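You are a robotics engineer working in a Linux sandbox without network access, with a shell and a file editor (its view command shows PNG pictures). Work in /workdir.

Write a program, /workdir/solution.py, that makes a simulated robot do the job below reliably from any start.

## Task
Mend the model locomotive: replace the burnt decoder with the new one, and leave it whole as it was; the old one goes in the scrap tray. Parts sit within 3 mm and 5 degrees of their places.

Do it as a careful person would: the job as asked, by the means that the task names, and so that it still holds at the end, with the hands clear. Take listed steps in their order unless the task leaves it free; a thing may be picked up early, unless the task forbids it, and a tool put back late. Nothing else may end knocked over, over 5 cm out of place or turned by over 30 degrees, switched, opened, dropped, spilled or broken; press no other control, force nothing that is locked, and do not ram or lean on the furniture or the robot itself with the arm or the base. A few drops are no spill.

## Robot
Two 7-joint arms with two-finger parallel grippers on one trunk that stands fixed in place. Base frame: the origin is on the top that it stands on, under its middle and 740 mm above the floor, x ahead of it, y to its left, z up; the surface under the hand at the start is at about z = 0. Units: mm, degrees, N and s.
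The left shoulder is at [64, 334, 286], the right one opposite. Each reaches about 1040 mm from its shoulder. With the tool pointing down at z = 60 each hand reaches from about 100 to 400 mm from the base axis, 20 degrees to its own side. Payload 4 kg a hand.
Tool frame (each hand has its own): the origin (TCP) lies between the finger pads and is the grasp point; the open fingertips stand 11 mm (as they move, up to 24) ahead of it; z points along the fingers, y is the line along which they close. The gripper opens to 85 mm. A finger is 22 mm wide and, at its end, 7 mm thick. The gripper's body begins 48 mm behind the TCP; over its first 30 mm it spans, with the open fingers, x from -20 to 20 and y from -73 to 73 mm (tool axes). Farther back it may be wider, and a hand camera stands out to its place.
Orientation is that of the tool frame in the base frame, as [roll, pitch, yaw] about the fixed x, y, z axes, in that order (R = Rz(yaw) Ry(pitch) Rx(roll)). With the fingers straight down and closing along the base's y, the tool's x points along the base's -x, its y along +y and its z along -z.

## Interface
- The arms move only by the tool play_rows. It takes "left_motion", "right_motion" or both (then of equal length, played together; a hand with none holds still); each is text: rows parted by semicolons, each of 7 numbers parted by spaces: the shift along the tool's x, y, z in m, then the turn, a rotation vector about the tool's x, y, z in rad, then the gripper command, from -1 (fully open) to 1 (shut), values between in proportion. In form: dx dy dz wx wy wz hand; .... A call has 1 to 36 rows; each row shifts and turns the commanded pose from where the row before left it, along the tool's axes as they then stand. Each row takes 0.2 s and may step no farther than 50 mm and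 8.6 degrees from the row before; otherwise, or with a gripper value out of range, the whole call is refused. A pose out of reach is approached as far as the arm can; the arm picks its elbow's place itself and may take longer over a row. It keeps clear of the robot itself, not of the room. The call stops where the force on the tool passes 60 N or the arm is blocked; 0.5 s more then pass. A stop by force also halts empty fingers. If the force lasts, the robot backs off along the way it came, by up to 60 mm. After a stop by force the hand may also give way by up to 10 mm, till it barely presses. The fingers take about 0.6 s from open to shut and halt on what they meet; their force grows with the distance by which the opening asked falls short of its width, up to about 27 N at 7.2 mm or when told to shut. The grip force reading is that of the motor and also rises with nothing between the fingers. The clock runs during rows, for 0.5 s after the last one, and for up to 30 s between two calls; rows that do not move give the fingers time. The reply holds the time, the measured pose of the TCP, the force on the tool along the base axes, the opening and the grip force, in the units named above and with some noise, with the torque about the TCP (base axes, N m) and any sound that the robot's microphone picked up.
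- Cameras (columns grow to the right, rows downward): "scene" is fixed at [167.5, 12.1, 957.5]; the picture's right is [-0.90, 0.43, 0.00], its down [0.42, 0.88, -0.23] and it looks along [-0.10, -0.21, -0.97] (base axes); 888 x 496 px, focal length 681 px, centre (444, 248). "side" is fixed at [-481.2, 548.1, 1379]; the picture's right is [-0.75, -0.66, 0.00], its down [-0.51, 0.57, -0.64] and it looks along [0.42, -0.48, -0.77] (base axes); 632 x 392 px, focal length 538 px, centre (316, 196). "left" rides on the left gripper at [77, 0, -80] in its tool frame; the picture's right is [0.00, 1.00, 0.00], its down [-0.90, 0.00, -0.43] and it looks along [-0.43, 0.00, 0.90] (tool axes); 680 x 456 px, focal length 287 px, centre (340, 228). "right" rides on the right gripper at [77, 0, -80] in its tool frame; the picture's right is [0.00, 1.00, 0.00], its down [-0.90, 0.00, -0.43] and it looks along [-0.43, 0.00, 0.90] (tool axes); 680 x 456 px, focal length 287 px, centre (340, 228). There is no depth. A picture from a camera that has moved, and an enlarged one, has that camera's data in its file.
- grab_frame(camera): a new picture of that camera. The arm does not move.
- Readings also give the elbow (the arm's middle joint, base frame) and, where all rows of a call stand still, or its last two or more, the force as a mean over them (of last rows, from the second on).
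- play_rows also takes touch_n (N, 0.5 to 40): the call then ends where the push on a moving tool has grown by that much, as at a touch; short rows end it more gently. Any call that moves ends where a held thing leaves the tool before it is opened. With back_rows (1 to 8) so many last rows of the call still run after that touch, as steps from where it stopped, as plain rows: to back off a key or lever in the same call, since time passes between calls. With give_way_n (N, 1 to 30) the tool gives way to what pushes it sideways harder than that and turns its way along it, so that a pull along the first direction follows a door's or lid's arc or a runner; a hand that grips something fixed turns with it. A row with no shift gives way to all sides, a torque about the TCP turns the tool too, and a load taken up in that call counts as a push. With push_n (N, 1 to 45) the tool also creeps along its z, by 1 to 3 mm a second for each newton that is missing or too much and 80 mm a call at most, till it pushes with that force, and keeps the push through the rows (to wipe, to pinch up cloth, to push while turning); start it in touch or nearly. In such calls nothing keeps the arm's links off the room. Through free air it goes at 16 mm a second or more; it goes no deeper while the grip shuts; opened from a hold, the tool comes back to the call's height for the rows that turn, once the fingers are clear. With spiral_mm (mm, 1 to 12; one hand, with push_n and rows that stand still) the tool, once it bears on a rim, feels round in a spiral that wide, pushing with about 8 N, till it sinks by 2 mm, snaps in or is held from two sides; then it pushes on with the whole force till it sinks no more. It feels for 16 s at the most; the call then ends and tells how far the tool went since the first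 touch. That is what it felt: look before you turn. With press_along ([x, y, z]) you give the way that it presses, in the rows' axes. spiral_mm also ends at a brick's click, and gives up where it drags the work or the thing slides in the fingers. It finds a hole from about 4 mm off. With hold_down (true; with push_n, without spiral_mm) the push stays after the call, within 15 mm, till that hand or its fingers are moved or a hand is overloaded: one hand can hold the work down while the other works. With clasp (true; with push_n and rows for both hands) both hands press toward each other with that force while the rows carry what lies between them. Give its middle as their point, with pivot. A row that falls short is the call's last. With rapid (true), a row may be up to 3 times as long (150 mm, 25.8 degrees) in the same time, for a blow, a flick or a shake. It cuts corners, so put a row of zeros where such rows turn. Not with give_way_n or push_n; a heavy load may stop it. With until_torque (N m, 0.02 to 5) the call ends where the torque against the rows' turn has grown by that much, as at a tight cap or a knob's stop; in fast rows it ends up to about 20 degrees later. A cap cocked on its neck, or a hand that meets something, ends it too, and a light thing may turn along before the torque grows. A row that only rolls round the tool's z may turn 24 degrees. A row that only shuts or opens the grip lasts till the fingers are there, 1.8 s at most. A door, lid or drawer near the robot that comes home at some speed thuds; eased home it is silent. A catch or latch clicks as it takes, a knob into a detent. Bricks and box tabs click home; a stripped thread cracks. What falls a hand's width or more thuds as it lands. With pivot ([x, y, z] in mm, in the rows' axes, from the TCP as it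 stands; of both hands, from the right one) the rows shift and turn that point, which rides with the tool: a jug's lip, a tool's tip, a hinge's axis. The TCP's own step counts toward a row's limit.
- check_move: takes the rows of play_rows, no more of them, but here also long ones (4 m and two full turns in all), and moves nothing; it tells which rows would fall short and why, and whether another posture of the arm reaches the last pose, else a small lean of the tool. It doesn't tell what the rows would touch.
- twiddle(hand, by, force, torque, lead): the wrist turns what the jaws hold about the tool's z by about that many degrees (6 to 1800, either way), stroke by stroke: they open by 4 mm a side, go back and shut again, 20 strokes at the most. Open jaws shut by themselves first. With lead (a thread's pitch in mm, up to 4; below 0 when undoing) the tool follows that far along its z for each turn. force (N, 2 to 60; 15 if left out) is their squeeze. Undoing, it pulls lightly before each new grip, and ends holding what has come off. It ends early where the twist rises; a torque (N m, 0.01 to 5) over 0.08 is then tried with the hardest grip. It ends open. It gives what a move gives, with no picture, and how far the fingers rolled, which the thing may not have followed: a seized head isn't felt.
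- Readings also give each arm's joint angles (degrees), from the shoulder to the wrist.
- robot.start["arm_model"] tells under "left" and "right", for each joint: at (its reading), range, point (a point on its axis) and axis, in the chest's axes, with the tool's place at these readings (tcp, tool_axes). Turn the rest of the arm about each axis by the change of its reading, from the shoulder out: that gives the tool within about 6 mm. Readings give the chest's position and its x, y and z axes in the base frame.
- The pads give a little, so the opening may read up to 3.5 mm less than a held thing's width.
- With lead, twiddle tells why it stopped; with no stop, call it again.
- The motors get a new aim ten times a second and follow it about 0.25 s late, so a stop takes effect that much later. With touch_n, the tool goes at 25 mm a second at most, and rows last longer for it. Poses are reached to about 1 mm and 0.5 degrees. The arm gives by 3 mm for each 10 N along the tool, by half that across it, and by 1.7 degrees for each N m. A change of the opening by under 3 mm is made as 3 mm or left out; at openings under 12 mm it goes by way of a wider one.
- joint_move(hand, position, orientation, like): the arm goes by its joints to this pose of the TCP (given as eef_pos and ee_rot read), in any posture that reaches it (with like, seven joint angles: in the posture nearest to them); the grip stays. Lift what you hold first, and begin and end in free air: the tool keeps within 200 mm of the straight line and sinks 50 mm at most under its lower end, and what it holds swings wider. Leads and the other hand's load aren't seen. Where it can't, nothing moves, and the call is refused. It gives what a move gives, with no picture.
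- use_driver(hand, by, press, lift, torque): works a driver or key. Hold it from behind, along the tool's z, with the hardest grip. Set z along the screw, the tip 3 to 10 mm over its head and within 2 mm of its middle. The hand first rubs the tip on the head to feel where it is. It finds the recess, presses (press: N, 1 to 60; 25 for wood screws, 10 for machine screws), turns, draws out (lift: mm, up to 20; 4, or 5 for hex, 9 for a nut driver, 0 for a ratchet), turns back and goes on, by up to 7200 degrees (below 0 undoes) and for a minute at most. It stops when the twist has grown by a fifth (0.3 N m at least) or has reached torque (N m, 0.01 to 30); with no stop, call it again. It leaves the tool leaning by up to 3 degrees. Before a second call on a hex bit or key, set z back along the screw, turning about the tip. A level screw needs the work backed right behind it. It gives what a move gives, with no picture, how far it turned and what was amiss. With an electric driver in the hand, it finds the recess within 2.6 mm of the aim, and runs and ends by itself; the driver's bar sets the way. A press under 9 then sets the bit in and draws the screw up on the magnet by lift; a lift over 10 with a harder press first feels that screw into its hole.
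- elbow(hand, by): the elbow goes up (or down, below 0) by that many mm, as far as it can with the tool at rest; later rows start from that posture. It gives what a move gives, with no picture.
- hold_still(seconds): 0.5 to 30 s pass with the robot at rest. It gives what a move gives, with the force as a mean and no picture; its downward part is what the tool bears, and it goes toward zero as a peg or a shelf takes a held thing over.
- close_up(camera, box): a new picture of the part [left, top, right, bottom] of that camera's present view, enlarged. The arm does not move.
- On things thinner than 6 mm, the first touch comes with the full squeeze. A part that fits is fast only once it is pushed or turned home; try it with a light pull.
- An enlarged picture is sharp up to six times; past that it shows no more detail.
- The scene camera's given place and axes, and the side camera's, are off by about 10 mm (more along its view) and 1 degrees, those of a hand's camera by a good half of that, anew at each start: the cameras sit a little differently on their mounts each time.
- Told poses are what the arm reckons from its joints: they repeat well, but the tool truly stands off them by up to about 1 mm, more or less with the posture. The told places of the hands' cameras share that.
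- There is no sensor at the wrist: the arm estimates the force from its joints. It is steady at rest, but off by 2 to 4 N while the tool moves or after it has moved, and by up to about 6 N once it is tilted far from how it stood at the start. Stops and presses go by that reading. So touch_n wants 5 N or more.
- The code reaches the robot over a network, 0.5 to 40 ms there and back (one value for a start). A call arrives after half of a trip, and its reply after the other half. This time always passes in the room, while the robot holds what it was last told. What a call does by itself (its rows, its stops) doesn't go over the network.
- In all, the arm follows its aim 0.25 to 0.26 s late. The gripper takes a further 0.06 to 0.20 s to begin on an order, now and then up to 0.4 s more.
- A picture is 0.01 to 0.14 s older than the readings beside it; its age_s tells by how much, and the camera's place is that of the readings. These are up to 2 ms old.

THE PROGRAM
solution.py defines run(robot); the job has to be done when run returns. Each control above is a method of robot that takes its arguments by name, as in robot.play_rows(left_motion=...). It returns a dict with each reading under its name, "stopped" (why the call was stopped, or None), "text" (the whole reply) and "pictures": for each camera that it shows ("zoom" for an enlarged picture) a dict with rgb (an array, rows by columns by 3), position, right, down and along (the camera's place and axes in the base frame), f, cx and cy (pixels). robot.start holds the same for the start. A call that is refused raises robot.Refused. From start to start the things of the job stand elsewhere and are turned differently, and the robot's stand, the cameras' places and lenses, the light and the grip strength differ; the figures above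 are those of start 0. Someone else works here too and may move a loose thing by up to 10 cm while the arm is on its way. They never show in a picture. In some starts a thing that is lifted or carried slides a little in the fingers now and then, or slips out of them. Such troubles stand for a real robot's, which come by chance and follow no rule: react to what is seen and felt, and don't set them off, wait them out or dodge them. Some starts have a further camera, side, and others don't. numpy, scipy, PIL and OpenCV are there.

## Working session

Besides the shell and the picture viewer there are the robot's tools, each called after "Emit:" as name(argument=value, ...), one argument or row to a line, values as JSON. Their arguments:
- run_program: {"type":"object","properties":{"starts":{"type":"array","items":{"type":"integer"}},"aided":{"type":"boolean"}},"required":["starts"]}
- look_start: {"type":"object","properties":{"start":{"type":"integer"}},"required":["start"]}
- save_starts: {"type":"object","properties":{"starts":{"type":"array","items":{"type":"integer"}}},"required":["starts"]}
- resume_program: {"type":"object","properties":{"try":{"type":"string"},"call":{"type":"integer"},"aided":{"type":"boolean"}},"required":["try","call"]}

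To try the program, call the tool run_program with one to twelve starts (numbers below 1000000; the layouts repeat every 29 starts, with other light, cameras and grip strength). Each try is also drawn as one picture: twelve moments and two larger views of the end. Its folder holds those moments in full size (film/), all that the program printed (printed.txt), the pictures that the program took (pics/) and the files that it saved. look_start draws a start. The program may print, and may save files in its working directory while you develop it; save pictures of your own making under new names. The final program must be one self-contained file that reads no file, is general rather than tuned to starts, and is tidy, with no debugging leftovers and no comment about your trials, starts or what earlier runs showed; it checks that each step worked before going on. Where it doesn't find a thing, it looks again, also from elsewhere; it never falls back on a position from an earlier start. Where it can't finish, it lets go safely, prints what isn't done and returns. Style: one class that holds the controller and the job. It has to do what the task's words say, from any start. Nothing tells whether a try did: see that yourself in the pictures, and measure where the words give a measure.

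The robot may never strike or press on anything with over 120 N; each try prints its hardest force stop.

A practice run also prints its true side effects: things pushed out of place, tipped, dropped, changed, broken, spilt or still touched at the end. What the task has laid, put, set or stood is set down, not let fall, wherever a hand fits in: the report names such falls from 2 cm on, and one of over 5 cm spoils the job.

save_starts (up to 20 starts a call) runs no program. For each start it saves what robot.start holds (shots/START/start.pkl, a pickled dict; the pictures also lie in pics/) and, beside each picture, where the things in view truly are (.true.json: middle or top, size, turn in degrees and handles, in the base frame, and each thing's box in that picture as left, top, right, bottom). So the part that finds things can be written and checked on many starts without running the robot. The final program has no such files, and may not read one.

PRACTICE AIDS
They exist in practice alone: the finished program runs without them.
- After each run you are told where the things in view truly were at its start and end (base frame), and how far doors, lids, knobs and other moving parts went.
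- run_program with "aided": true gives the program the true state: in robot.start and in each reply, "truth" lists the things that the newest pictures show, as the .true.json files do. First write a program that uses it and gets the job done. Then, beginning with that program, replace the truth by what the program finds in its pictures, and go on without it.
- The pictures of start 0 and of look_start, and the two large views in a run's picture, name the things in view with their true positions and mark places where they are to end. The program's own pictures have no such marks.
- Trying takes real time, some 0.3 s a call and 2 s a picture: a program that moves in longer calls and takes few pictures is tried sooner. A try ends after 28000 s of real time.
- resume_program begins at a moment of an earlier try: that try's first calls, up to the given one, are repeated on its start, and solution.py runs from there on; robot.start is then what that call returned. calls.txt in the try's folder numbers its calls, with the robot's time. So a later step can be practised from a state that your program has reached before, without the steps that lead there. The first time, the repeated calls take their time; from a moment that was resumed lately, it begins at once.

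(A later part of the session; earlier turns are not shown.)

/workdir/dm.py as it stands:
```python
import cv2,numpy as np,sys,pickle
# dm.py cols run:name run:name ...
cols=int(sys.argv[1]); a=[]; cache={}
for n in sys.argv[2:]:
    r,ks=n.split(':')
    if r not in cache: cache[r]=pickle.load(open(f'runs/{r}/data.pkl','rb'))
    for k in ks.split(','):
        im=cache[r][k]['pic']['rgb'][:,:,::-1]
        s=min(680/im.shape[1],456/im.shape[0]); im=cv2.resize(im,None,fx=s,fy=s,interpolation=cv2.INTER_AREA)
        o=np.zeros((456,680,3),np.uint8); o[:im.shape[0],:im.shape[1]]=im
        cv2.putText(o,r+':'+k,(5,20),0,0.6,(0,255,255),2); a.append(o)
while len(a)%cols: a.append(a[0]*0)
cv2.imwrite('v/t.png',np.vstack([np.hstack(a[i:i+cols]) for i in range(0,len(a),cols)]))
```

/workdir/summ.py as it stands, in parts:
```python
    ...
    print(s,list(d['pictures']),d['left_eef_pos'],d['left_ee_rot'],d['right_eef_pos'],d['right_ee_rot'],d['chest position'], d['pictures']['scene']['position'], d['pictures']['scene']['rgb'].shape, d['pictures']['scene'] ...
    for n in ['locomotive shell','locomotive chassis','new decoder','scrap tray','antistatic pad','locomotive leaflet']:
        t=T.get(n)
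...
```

View /workdir/v/t.png

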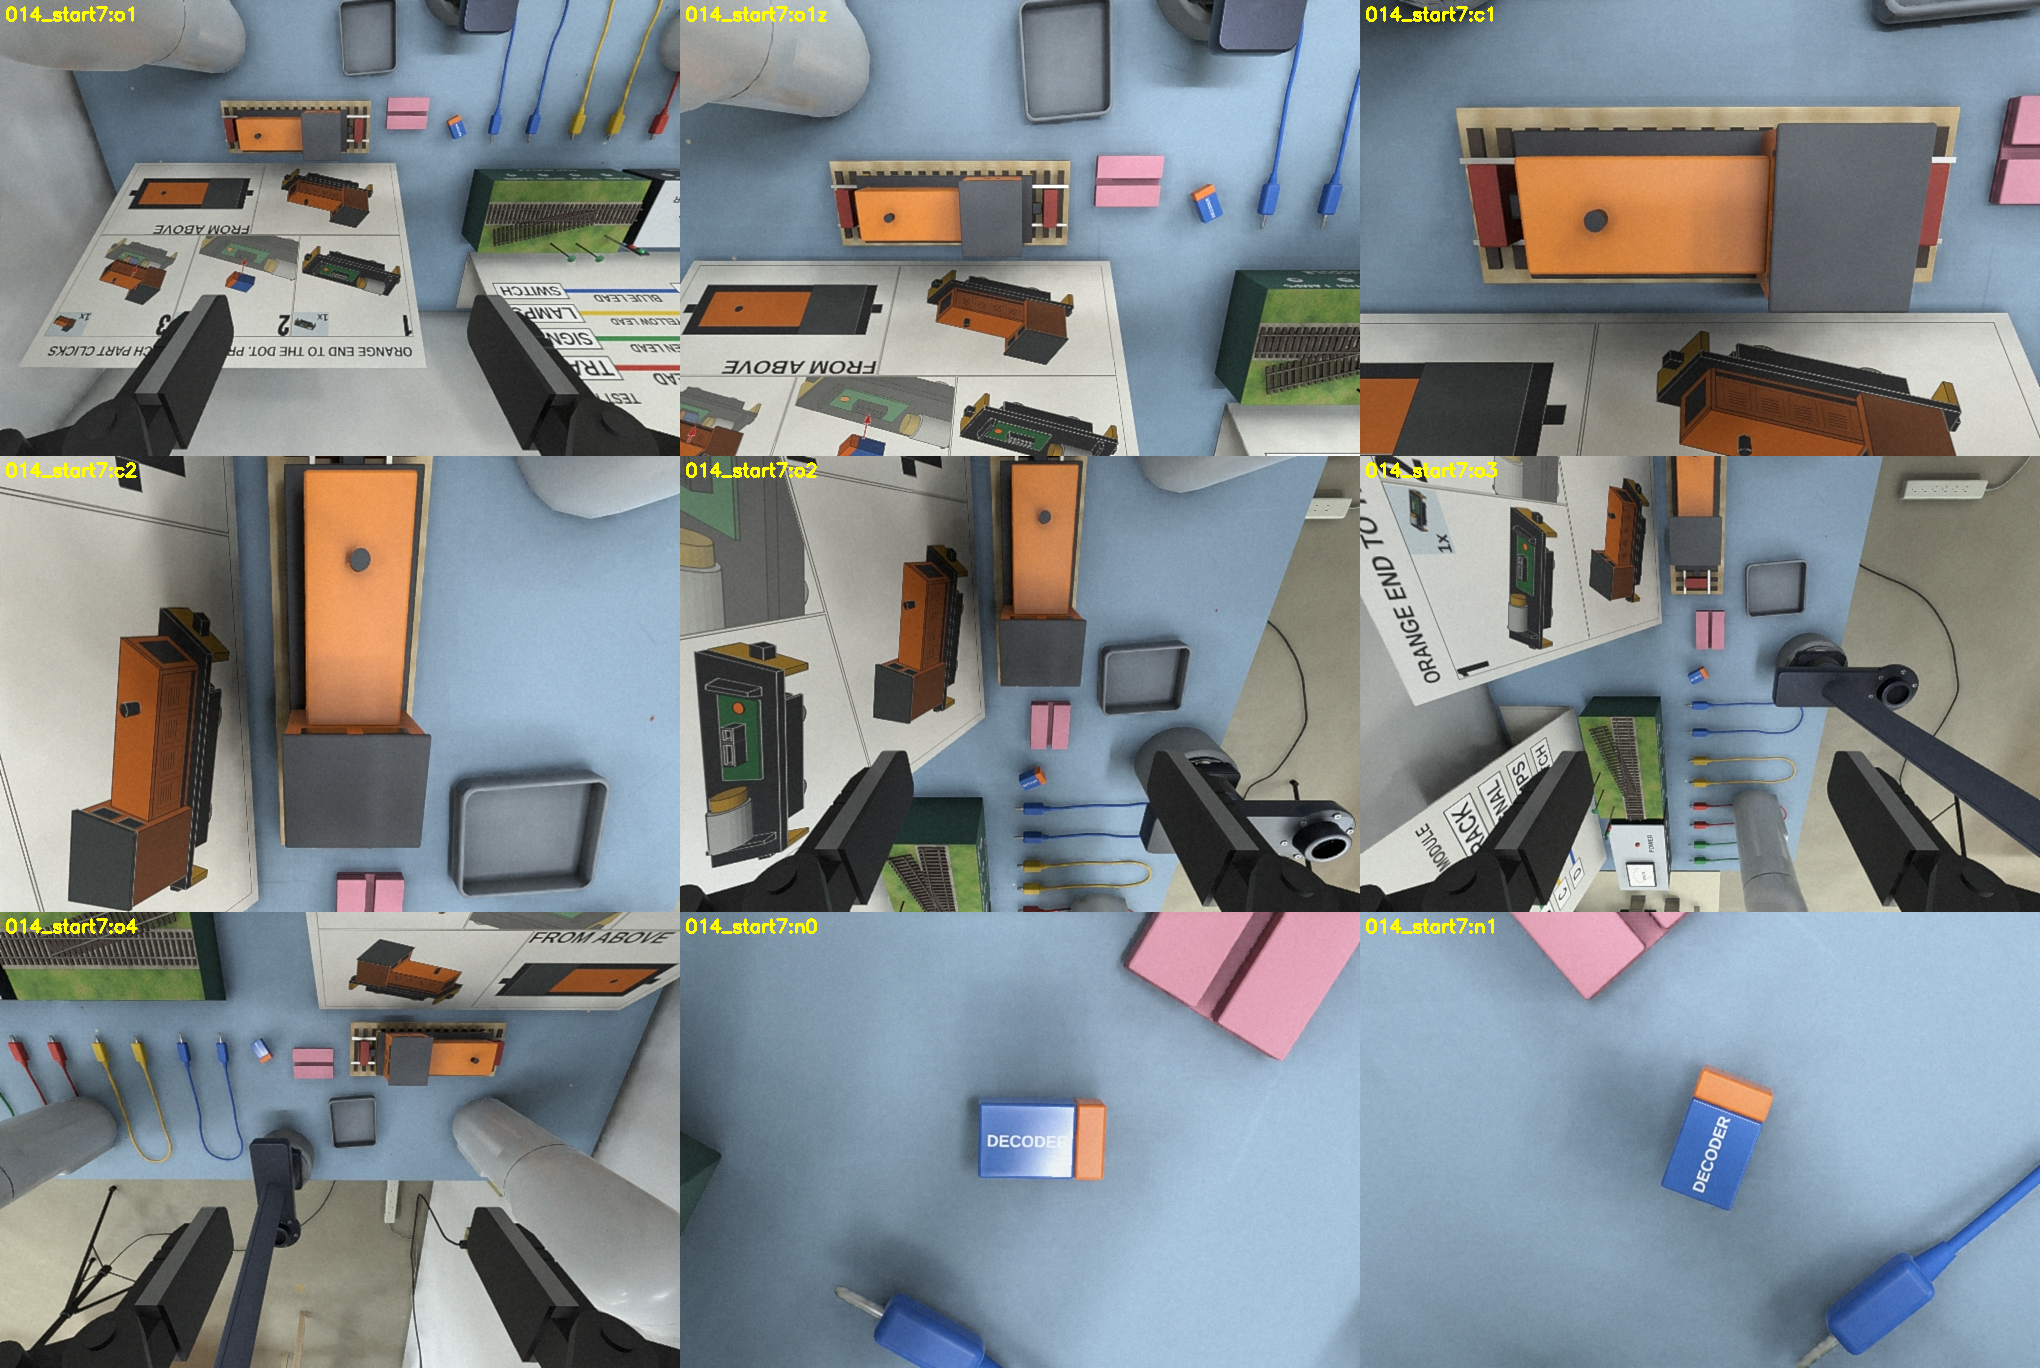

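```bash
cd /workdir && python dm.py 3 014_start17:c3,g1,g2,g3,s1,b1,b2,b3,b4,b5,t1,g4
```

```text
(no output)
```

View /workdir/v/t.png

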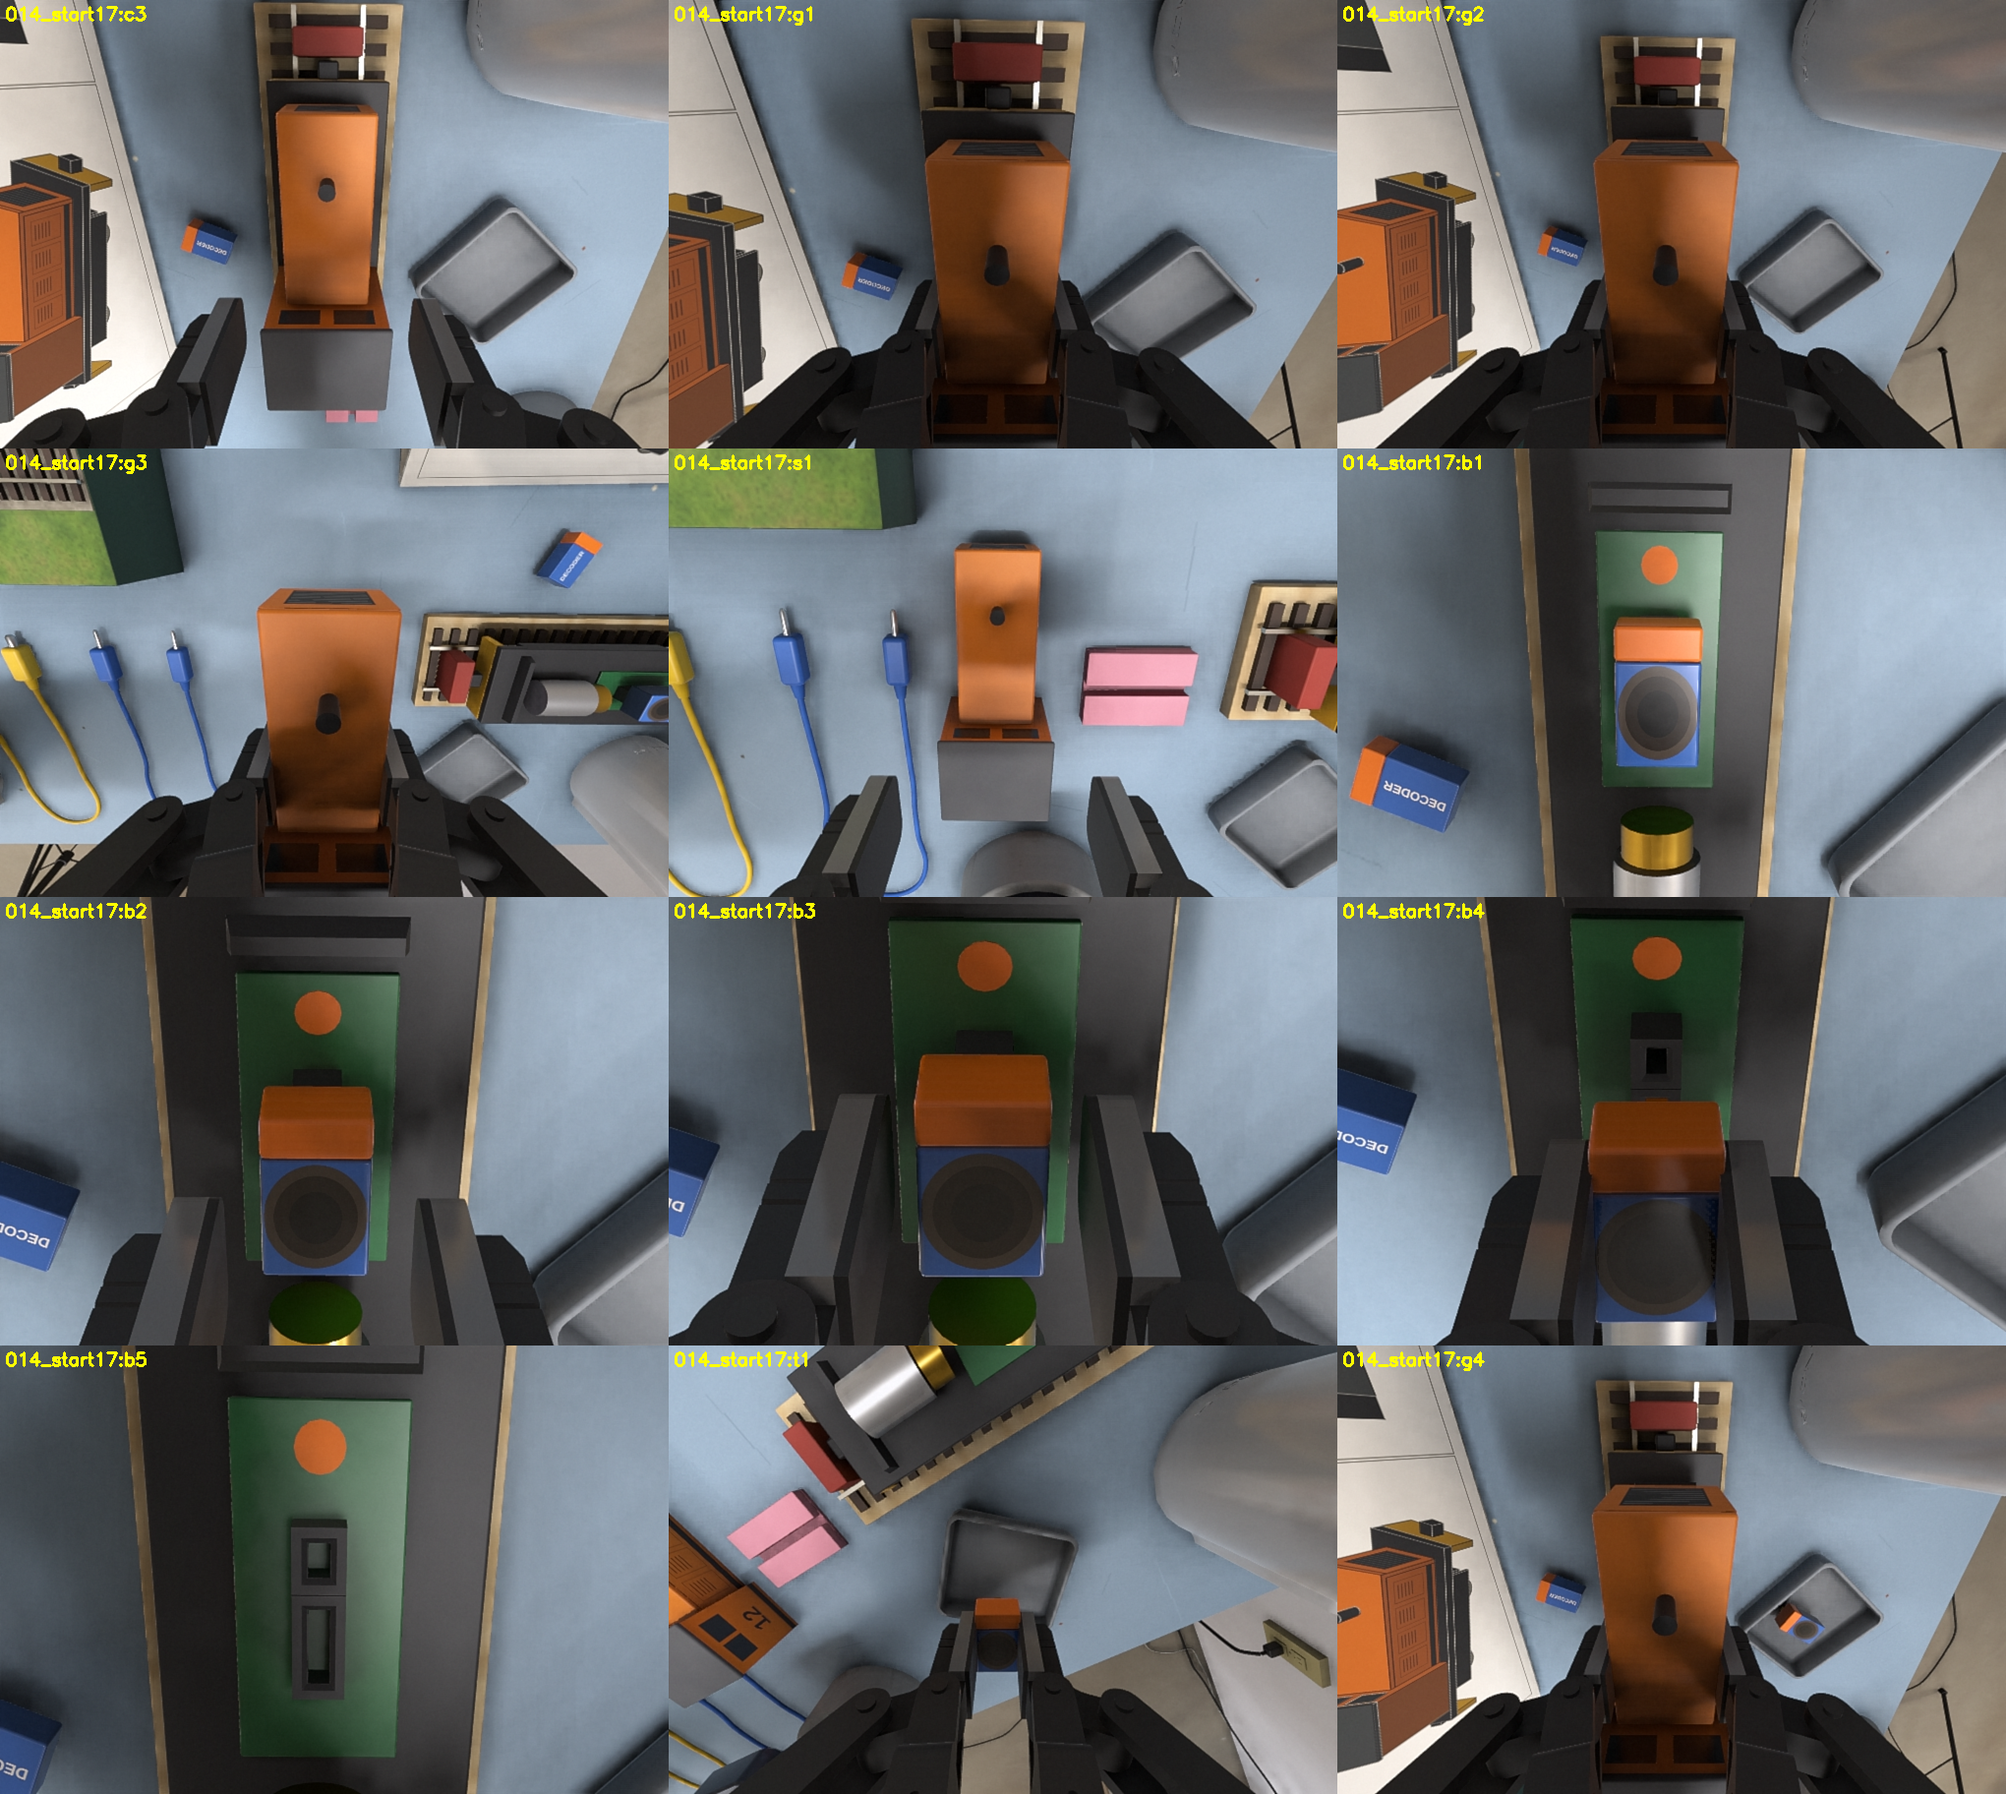

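```bash
cd /workdir && ls runs/014_start0; grep -v "^      > $" runs/014_start0/printed.txt | cut -c1-330 | sed -n 14,90p
```

```text
calls.txt
data.pkl
film
film.png
pics
printed.txt
solution.py
   l [179.4, -223.9, 150.3] [179.9, 0.1, -89.9] F [2.4, 2.0, 1.1] w 55.2 t 25.4
   l [179.8, -223.7, 80.8] [179.9, 0.1, -90.0] F [1.5, -0.6, -0.9] w 55.2 t 27.2
   l [179.4, -223.8, 81.1] [180.0, 0.1, -90.0] F [1.5, -0.1, 1.6] w 38.0 t 28.8
   l [179.8, -224.2, 88.2] [179.9, 0.1, -90.0] F [2.2, 0.7, -1.1] w 38.0 t 30.6
      > heard: pop
   l [180.0, -224.2, 118.7] [179.9, 0.1, -90.0] F [1.0, 0.8, 0.2] w 38.0 t 31.7
         [('omotive shell', [181.0, -218.0, 93.0], -90.0, 3, [61.0, 125.0]), ('otive chassis', [180.0, -220.0, 46.0], -90.0, 0, [19.0, 73.0])]
   l [190.1, -59.8, 134.6] [180.0, 0.3, -60.0] F [2.7, -1.8, 0.6] w 38.0 t 33.8
      > heard: pop
   l [189.8, -39.3, 135.1] [180.0, 0.1, 0.0] F [1.9, -0.4, -0.1] w 38.0 t 36.0
         [('new decoder', [272.0, -247.0, 10.0], 47.0, 0, [0.0, 20.0]), ('omotive shell', [185.0, -40.0, 107.0], 0.0, 16, [61.0, 153.0])]
   l [174.5, 25.3, 117.8] [179.9, 0.1, 0.0] F [2.0, 0.9, -1.2] w 38.0 t 37.0
   l [175.1, 23.4, 48.7] [179.7, 0.0, 0.0] F [1.5, 2.5, 25.4] w 38.0 t 38.3
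   l [175.1, 25.0, 38.2] [179.7, 0.0, -0.1] F [1.0, -0.1, 0.5] w 38.0 t 40.2
      > stopped in row 7 (left hand): the force on the tool changed by as much as was asked; the commanded pose now lies on the row's line, as far along as the tool got
   l [175.1, 24.9, 38.4] [179.7, 0.0, -0.1] F [0.9, -0.4, 1.3] w 55.2 t 41.1
   l [175.1, 25.3, 150.6] [179.5, 0.0, -0.1] F [2.4, -0.3, 0.5] w 55.2 t 42.2
         [('omotive shell', [168.0, 24.0, 29.0], 0.0, 0, [0.0, 57.0])]
   l [181.0, -200.1, 139.6] [179.9, 0.2, -89.8] F [1.0, 0.5, -0.9] w 55.2 t 45.2
   l [180.9, -200.1, 139.7] [179.9, 0.1, -89.8] F [1.8, 0.3, -0.2] w 28.1 t 46.4
   l [180.8, -240.0, 110.0] [179.9, 0.2, -89.8] F [2.5, -0.9, 1.0] w 28.1 t 47.3
   l [180.6, -240.0, 85.7] [179.9, 0.1, -89.8] F [3.2, 0.7, 1.3] w 28.1 t 48.9
   l [180.7, -240.0, 85.6] [179.9, 0.1, -89.8] F [3.2, 0.5, 1.2] w 0.0 t 50.0
   l [181.0, -243.7, 85.4] [-180.0, 9.2, -89.8] F [0.6, -1.5, -1.0] w 0.0 t 51.7
   l [180.5, -245.0, 94.2] [-180.0, 9.1, -89.8] F [1.7, -0.7, -1.2] w 0.0 t 54.7
   l [180.6, -245.4, 105.5] [-180.0, 9.1, -89.8] F [1.4, -0.2, 1.4] w 0.0 t 55.8
         [('otive chassis', [180.0, -219.0, 46.0], -90.0, 0, [19.0, 73.0]), ('burnt decoder', [179.0, -217.0, 70.0], 90.0, 105, [53.0, 87.0])]
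   l [180.1, -201.2, 111.0] [-179.8, 0.1, -89.8] F [0.6, -0.5, 0.6] w 0.0 t 56.8
   l [101.5, -195.1, 110.9] [179.9, 0.2, -29.8] F [0.5, 1.4, -0.5] w 0.0 t 58.9
         [('scrap tray', [91.0, -194.0, 11.0], 78.0, 0, [0.0, 22.0]), ('burnt decoder', [180.0, -218.0, 70.0], 89.0, 107, [53.0, 87.0])]
   l [101.8, -194.9, 45.6] [180.0, 0.2, -29.9] F [1.0, 0.1, 0.8] w 0.0 t 60.3
   l [101.1, -195.0, 27.1] [180.0, 0.2, -30.0] F [0.8, 0.9, 4.6] w 0.0 t 62.8
   l [100.9, -195.5, 26.9] [179.9, 0.1, -30.0] F [1.2, -0.6, 4.1] w 28.1 t 63.9
   l [101.3, -194.8, 140.2] [179.9, 0.1, -30.0] F [1.8, -1.5, -0.3] w 28.1 t 65.1
         [('new decoder', [272.0, -247.0, 10.0], 47.0, 0, [0.0, 20.0]), ('scrap tray', [97.0, -183.0, 11.0], 79.0, 0, [0.0, 22.0]), ('burnt decoder', [180.0, -218.0, 70.0], 89.0, 107, [53.0, 87.0])]
   l [101.3, -194.9, 140.6] [179.9, 0.1, -30.0] F [1.9, -0.7, 0.3] w 54.7 t 66.2
   l [175.4, 24.5, 151.5] [-179.8, 0.2, 0.3] F [2.1, -0.4, 0.3] w 54.7 t 68.0
         [('omotive shell', [168.0, 24.0, 29.0], 0.0, 0, [0.0, 57.0])]
   l [171.7, 23.5, 30.5] [-179.5, 0.1, 0.2] F [0.9, -0.4, 1.8] w 54.7 t 70.3
   l [171.7, 23.7, 30.4] [-179.6, 0.1, 0.2] F [0.7, -0.5, 1.6] w 38.0 t 72.0
   l [175.1, 24.7, 136.6] [-179.7, 0.1, 0.2] F [0.9, -1.5, -0.5] w 38.0 t 73.7
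   l [190.1, -40.6, 136.1] [-179.7, 0.1, 0.2] F [0.6, 0.7, 0.5] w 38.0 t 74.8
   l [190.5, -61.0, 136.2] [-179.8, 0.1, -59.6] F [1.9, 0.5, 0.7] w 38.0 t 76.9
   l [180.6, -224.4, 118.9] [179.7, -0.1, -89.5] F [0.2, 0.6, -0.1] w 38.0 t 79.0
         [('new decoder', [272.0, -247.0, 10.0], 47.0, 0, [0.0, 20.0]), ('omotive shell', [181.0, -220.0, 115.0], -90.0, 3, [83.0, 147.0]), ('otive chassis', [180.0, -219.0, 46.0], -90.0, 0, [19.0, 73.0])]
   l [180.5, -224.9, 95.5] [179.9, 0.1, -89.8] F [0.0, 0.1, -0.4] w 38.0 t 80.6
   l [180.8, -225.4, 92.1] [179.9, 0.6, -89.8] F [-0.4, -0.8, 7.2] w 38.0 t 82.5
   l [180.4, -225.7, 89.1] [179.9, 0.4, -89.9] F [1.0, -3.4, 7.6] w 38.0 t 84.0
   l [180.5, -226.4, 86.3] [179.9, 0.2, -89.9] F [1.4, -3.5, 9.6] w 38.0 t 85.6
   l [180.5, -226.4, 86.3] [179.9, 0.1, -89.9] F [1.0, -0.8, 15.2] w 38.0 t 87.1
   l [180.5, -226.4, 86.2] [179.9, -0.2, -89.9] F [0.3, 2.7, 21.6] w 38.0 t 88.6
   l [180.2, -226.8, 84.9] [179.9, -0.5, -89.9] F [0.5, 4.3, 25.6] w 38.0 t 90.2
   l [180.2, -226.9, 84.9] [179.9, -0.5, -89.9] F [2.1, -2.6, 6.7] w 38.0 t 91.5
   l [180.1, -226.9, 84.8] [179.9, -0.4, -89.9] F [0.7, -1.3, 1.3] w 55.2 t 92.8
   l [181.0, -224.9, 200.9] [-179.8, 0.0, -89.9] F [2.5, -0.9, 1.3] w 55.2 t 94.2
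         [('new decoder', [272.0, -247.0, 10.0], 47.0, 0, [0.0, 20.0]), ('omotive shell', [181.0, -223.0, 83.0], -90.0, 4, [51.0, 116.0]), ('otive chassis', [180.0, -219.0, 46.0], -90.0, 0, [19.0, 73.0]), ('scrap tray', [97.0, -183.0, 11.0], 79.0, 0, [0.0, 22.0])]
```

```bash
cd /workdir && for s in 7 8 10 12 13 15 17 19 21 22 25; do echo "== $s: $(grep -o 'heard: [a-z, ]*' runs/014_start$s/printed.txt | tr '\n' ';')"; grep -o "('omotive shell', [^)]*)" runs/014_start$s/printed.txt | sed "s/('omotive shell', //" | tr '\n' ' '; echo; done; ls runs; ls runs/014_start15
```

```text
== 7: heard: pop;heard: snap;
[181.0, -219.0, 117.0], -90.0, 0, [88.0, 145.0]) [185.0, -40.0, 133.0], 0.0, 0, [105.0, 162.0]) [180.0, -219.0, 116.0], -90.0, 0, [87.0, 145.0]) [180.0, -220.0, 79.0], -90.0, 0, [51.0, 108.0]) 
== 8: heard: pop;heard: pop;heard: snap;
[181.0, -219.0, 117.0], -90.0, 0, [89.0, 146.0]) [185.0, -40.0, 133.0], 0.0, 0, [104.0, 162.0]) [171.0, 25.0, 29.0], 0.0, 0, [0.0, 57.0]) [171.0, 25.0, 29.0], 0.0, 0, [0.0, 57.0]) [181.0, -219.0, 118.0], -89.0, 0, [89.0, 147.0]) [180.0, -220.0, 79.0], -90.0, 0, [51.0, 108.0]) 
== 10: heard: pop;heard: pop;heard: snap;
[181.0, -219.0, 117.0], -90.0, 0, [89.0, 146.0]) [187.0, -40.0, 134.0], 0.0, 0, [105.0, 162.0]) [172.0, 26.0, 29.0], 0.0, 0, [0.0, 57.0]) [172.0, 26.0, 29.0], 0.0, 0, [0.0, 57.0]) [181.0, -221.0, 118.0], -90.0, 0, [89.0, 146.0]) [180.0, -220.0, 79.0], -90.0, 0, [51.0, 108.0]) 
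== 12: heard: pop;heard: pop;heard: snap;
[180.0, -219.0, 118.0], -90.0, 0, [89.0, 146.0]) [185.0, -41.0, 134.0], 0.0, 0, [106.0, 163.0]) [170.0, 24.0, 29.0], 0.0, 0, [0.0, 57.0]) [170.0, 24.0, 29.0], 0.0, 0, [0.0, 57.0]) [181.0, -219.0, 118.0], -90.0, 0, [89.0, 147.0]) [181.0, -220.0, 79.0], -90.0, 0, [51.0, 108.0]) 
== 13: heard: pop;heard: pop;
[181.0, -220.0, 117.0], -90.0, 0, [88.0, 145.0]) [185.0, -40.0, 131.0], 0.0, 2, [100.0, 162.0]) [170.0, 26.0, 29.0], 0.0, 0, [0.0, 57.0]) [170.0, 26.0, 29.0], 0.0, 0, [0.0, 57.0]) [180.0, -221.0, 118.0], -90.0, 0, [88.0, 147.0]) [180.0, -223.0, 84.0], -90.0, 3, [51.0, 116.0]) 
== 15: heard: pop;heard: pop;heard: snap;
[180.0, -220.0, 117.0], -90.0, 0, [88.0, 145.0]) [186.0, -40.0, 133.0], 0.0, 0, [104.0, 162.0]) [171.0, 25.0, 29.0], 0.0, 0, [0.0, 57.0]) [171.0, 25.0, 29.0], 0.0, 0, [0.0, 57.0]) [180.0, -218.0, 112.0], -90.0, 5, [78.0, 146.0]) [180.0, -221.0, 79.0], -90.0, 0, [51.0, 108.0]) 
== 17: heard: pop;heard: pop;heard: snap;
[180.0, -219.0, 117.0], -90.0, 0, [88.0, 145.0]) [185.0, -39.0, 134.0], 0.0, 0, [105.0, 162.0]) [171.0, 25.0, 29.0], 0.0, 0, [0.0, 57.0]) [171.0, 25.0, 29.0], 0.0, 0, [0.0, 57.0]) [179.0, -219.0, 114.0], -90.0, 3, [83.0, 146.0]) [180.0, -220.0, 79.0], -90.0, 0, [51.0, 108.0]) 
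== 19: heard: pop;heard: pop;
[180.0, -220.0, 117.0], -90.0, 0, [89.0, 146.0]) [186.0, -39.0, 133.0], 0.0, 0, [105.0, 162.0]) [171.0, 25.0, 29.0], 0.0, 0, [0.0, 57.0]) [171.0, 25.0, 29.0], 0.0, 0, [0.0, 57.0]) [179.0, -222.0, 117.0], -90.0, 0, [89.0, 146.0]) [180.0, -224.0, 84.0], -89.0, 3, [51.0, 116.0]) 
== 21: heard: pop;heard: pop;heard: snap;
[180.0, -219.0, 118.0], -90.0, 0, [89.0, 146.0]) [186.0, -39.0, 133.0], 0.0, 0, [105.0, 162.0]) [170.0, 26.0, 29.0], 0.0, 0, [0.0, 57.0]) [170.0, 26.0, 29.0], 0.0, 0, [0.0, 57.0]) [180.0, -213.0, 93.0], -89.0, 13, [51.0, 135.0]) [180.0, -219.0, 79.0], -90.0, 0, [51.0, 108.0]) 
== 22: heard: pop;heard: pop;heard: snap;
[181.0, -219.0, 117.0], -90.0, 0, [89.0, 146.0]) [186.0, -40.0, 133.0], 0.0, 0, [104.0, 162.0]) [171.0, 25.0, 29.0], 0.0, 0, [0.0, 57.0]) [171.0, 25.0, 29.0], 0.0, 0, [0.0, 57.0]) [181.0, -220.0, 117.0], -89.0, 0, [88.0, 145.0]) [180.0, -221.0, 79.0], -89.0, 0, [51.0, 108.0]) 
== 25: heard: pop;heard: pop;
[181.0, -220.0, 117.0], -90.0, 0, [88.0, 146.0]) [186.0, -40.0, 134.0], 0.0, 0, [105.0, 162.0]) [171.0, 25.0, 29.0], 0.0, 0, [0.0, 57.0]) [171.0, 25.0, 29.0], 0.0, 0, [0.0, 57.0]) 
003_start0
004_start4
005_start4
006_start4
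007_start4
008_start4
009_start4
010_start4
011_start4
012_start0
012_start16
012_start2
012_start6
013_start0
013_start16
014_start0
014_start10
014_start12
014_start13
014_start15
014_start17
014_start19
014_start21
014_start22
014_start25
014_start7
014_start8
calls.txt
data.pkl
film
film.png
pics
printed.txt
solution.py
```

```bash
cd /workdir && python dm.py 3 012_start16:n0,n1 014_start0:b1,b5 014_start15:t2 012_start6:t2 014_start19:n0,n1 014_start15:b5
```

```text
(no output)
```

View /workdir/v/t.png

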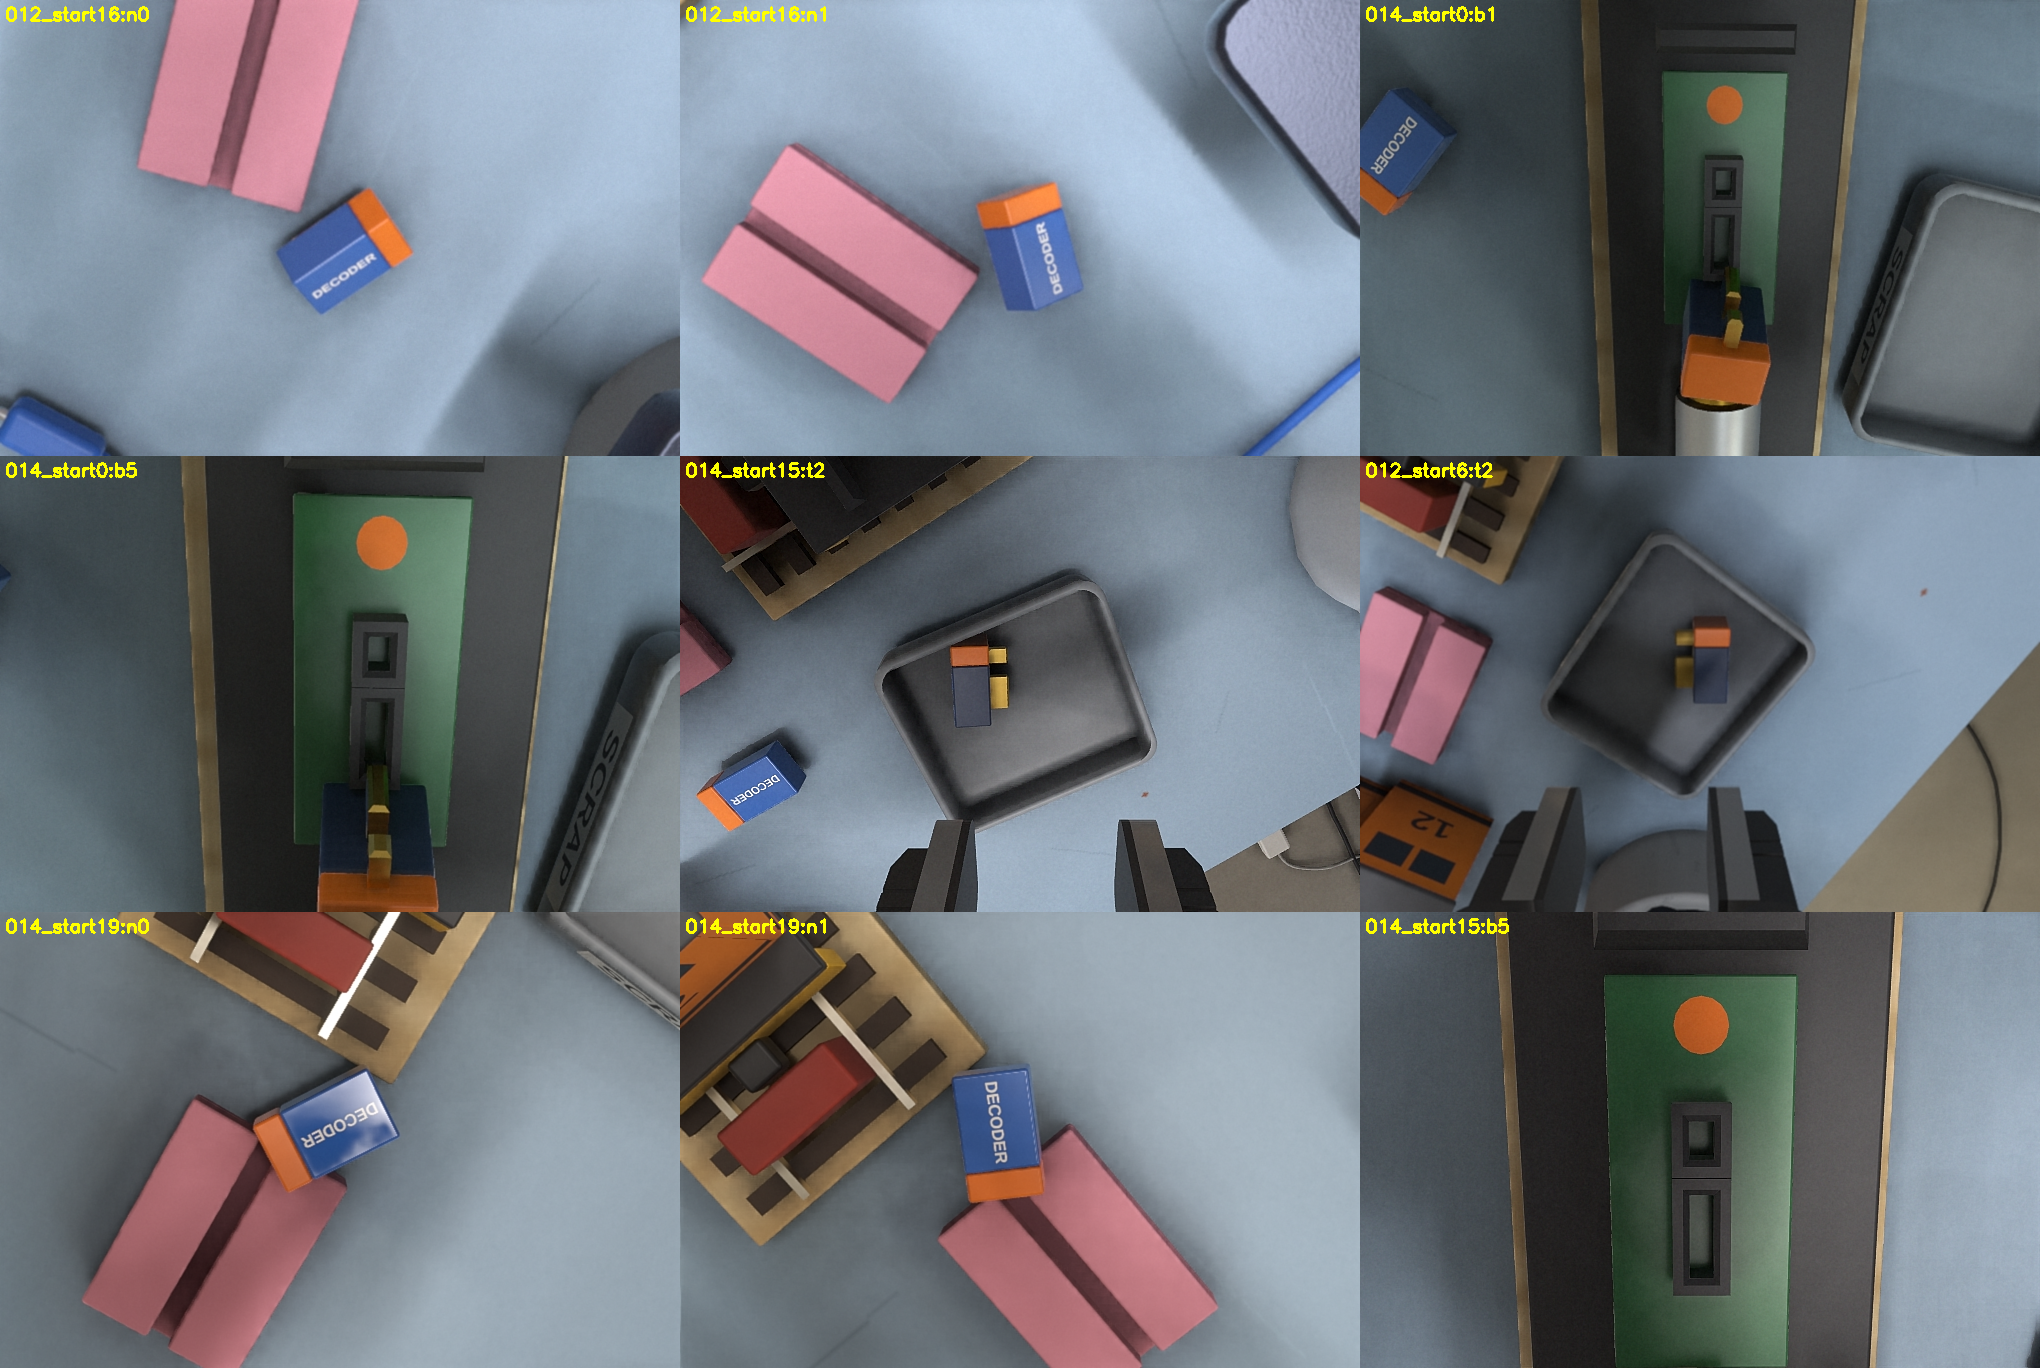

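```bash
cd /workdir
cat > dat.py <<'E'
import pickle, numpy as np, cv2
RUNS=['014_start%d'%s for s in (0,7,8,10,12,13,15,17,19,21,22,25)]+['012_start2','012_start6']
def load(r): return pickle.load(open(f'runs/{r}/data.pkl','rb'))
def truth(e): return {t['name']:t for t in e['truth'] or []}
def proj(p,X):
    d=np.asarray(X,float)-p['position']; z=d@p['along']
    return np.stack([p['cx']+p['f']*(d@p['right'])/z, p['cy']+p['f']*(d@p['down'])/z],-1)
E
cat > c1.py <<'E'
from dat import *
W=700; img=np.full((W,W,3),255,np.uint8)
cols=dict(hood=(0,100,255),roof=(0,0,0),table=(200,150,50),tray=(128,128,128),pad=(200,0,255),blue=(255,0,0),paper=(0,200,200),board=(0,160,0),wood=(40,80,120),buf=(0,0,160))
for r in RUNS:
    D=load(r); T=truth(D['o1']); S={k:[] for k in cols}
    def add(k,e,pts):
        p=D[e]['pic']; im=cv2.blur(p['rgb'].astype(np.float32),(3,3)); u=np.round(proj(p,pts)).astype(int)
        ok=(u[:,0]>=0)&(u[:,0]<680)&(u[:,1]>=0)&(u[:,1]<456); S[k]+=list(im[u[ok,1],u[ok,0]])
    g=np.random.default_rng(0); U=lambda lo,hi,n=40: g.uniform(lo,hi,(n,3))
    for e in ('o1','o3','o4','c1','c2'):
        add('hood',e,U([172,-245,97],[188,-215,97],10)); add('roof',e,U([168,-188,108],[192,-165,108],10))
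    for e in ('o1','o3','o4'):
        add('table',e,U([100,-15,0],[220,55,0],30)); add('table',e,U([130,-400,0],[220,-345,0],10))
        for k,n,z,h in (('tray','scrap tray',10,22),('pad','antistatic pad',12,14)):
            c=T[n]['centre']; add(k,e,U([c[0]-h,c[1]-h,z],[c[0]+h,c[1]+h,z],15))
    c=T['new decoder']['centre']
    for e in ('n0','n1'): add('blue',e,U([c[0]-5,c[1]-5,c[2]+10],[c[0]+5,c[1]+5,c[2]+10],15))
    if 'b5' in D: add('board','b5',U([171,-270,53],[189,-225,53]))
    L=T['locomotive leaflet']; a=np.radians(L['yaw']); t=np.array([np.cos(a),np.sin(a),0]); n=np.array([-t[1],t[0],0])
    pts=np.array([L['centre'][0],L['centre'][1],12])+n*(-96.5+6)+t*g.uniform(-200,200,(30,1))
    for e in ('o1','o4'): add('paper',e,pts)
    print(r,' '.join('%s%s'%(k,np.median(v,0).astype(int).tolist()) for k,v in S.items() if v).replace(', ',','))
    for k,v in S.items():
        for c in v:
            s=c.sum(); cv2.circle(img,(int(W/2+(c[0]-c[2])/s*500),int(W/2-(2*c[1]-c[0]-c[2])/s*500)),1,cols[k],-1)
for x in np.arange(-.6,.7,.1): cv2.line(img,(int(W/2+x*500),0),(int(W/2+x*500),W),(220,220,220)); cv2.line(img,(0,int(W/2+x*500)),(W,int(W/2+x*500)),(220,220,220))
cv2.imwrite('v/t.png',img[50:550])
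E
python c1.py
```

```text
014_start0 hood[162,99,53] roof[66,68,69] table[111,132,146] tray[90,97,100] pad[158,107,119] blue[45,65,102] paper[132,133,125] board[42,63,46]
014_start7 hood[201,126,71] roof[79,82,87] table[122,143,162] tray[115,124,132] pad[190,134,150] blue[122,151,203] paper[108,115,114]
014_start8 hood[169,100,54] roof[71,71,71] table[119,134,147] tray[102,105,108] pad[182,119,132] blue[69,86,127] paper[130,124,117] board[51,66,53]
014_start10 hood[169,102,60] roof[68,71,78] table[106,127,148] tray[99,106,119] pad[160,113,134] blue[105,126,172] paper[100,104,113] board[54,76,58]
014_start12 hood[216,133,76] roof[86,89,90] table[140,161,175] tray[133,140,142] pad[213,147,160] blue[148,165,201] paper[114,124,128] board[59,65,56]
014_start13 hood[167,93,48] roof[67,65,67] table[120,133,146] tray[100,100,103] pad[170,108,119] blue[44,62,104] paper[141,132,124] board[39,47,37]
014_start15 hood[207,121,65] roof[87,86,88] table[154,170,186] tray[140,141,144] pad[237,156,171] blue[145,168,228] paper[101,111,120] board[51,62,44]
014_start17 hood[243,154,82] roof[103,102,104] table[156,175,192] tray[144,146,151] pad[226,159,174] blue[83,104,169] paper[175,168,163] board[64,83,59]
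014_start19 hood[204,118,68] roof[81,78,77] table[130,145,153] tray[118,117,116] pad[193,123,132] blue[64,86,139] paper[123,121,118] board[67,76,54]
014_start21 hood[161,98,52] roof[62,64,67] table[103,122,136] tray[92,98,102] pad[154,106,118] blue[87,111,160] paper[108,110,106] board[49,55,47]
014_start22 hood[167,99,51] roof[75,76,75] table[125,144,154] tray[111,115,117] pad[191,127,136] blue[47,70,112] paper[153,147,133] board[42,51,41]
014_start25 hood[237,132,65] roof[92,86,80] table[149,160,160] tray[127,122,114] pad[223,142,142] blue[63,88,123] paper[182,166,142] board[55,69,48]
012_start2 hood[254,163,95] roof[108,109,114] table[167,189,210] tray[149,155,164] pad[248,174,194] blue[124,146,178] paper[199,195,186] board[98,109,105]
012_start6 hood[200,124,72] roof[81,82,87] table[129,148,167] tray[115,121,131] pad[192,130,149] blue[111,131,169] paper[150,147,143] board[63,71,65]
```

View /workdir/v/t.png

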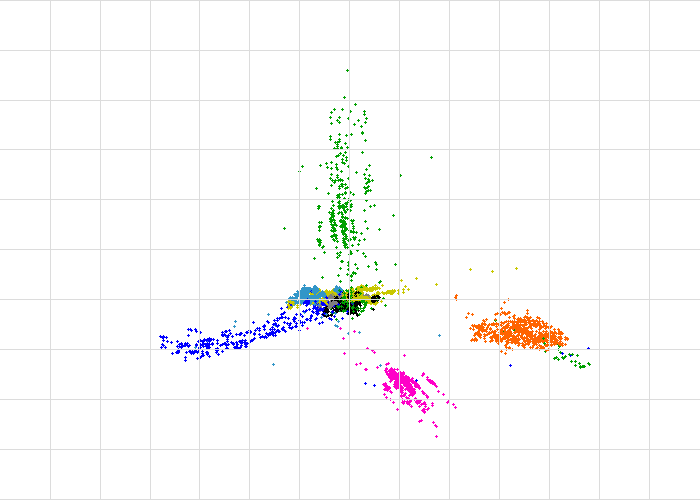

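```bash
cd /workdir && cat > c2.py <<'E'
from dat import *
out=[]
for r in RUNS[:12]:
    D=load(r); p=D['o1']['pic']; im=cv2.GaussianBlur(p['rgb'].astype(np.float32),(0,0),1)
    g=np.random.default_rng(0); u=np.round(proj(p,g.uniform([20,-400,0],[300,60,0],(3000,3)))).astype(int).clip(0,[679,455])
    c=im[u[:,1],u[:,0]]; c=c/c.sum(1,keepdims=True); t=np.median(c,0)
    for _ in range(3): t=np.median(c[np.linalg.norm(c-t,axis=1)<.02],0)
    im=im*(np.array([.86,1,1.11])/2.97/t); S=im.sum(2)+10
    a=(im[...,0]-im[...,2])/S; b=(2*im[...,1]-im[...,0]-im[...,2])/S
    o=cv2.applyColorMap(np.clip((a+.15)/.25*255,0,255).astype(np.uint8),cv2.COLORMAP_JET); o[S<120]=0
    cv2.putText(o,r,(5,20),0,0.6,(255,255,255),2); out.append(o[:380])
cv2.imwrite('v/t.png',np.vstack([np.hstack(out[i:i+3]) for i in range(0,12,3)]))
E
python c2.py
```

```text
(no output)
```

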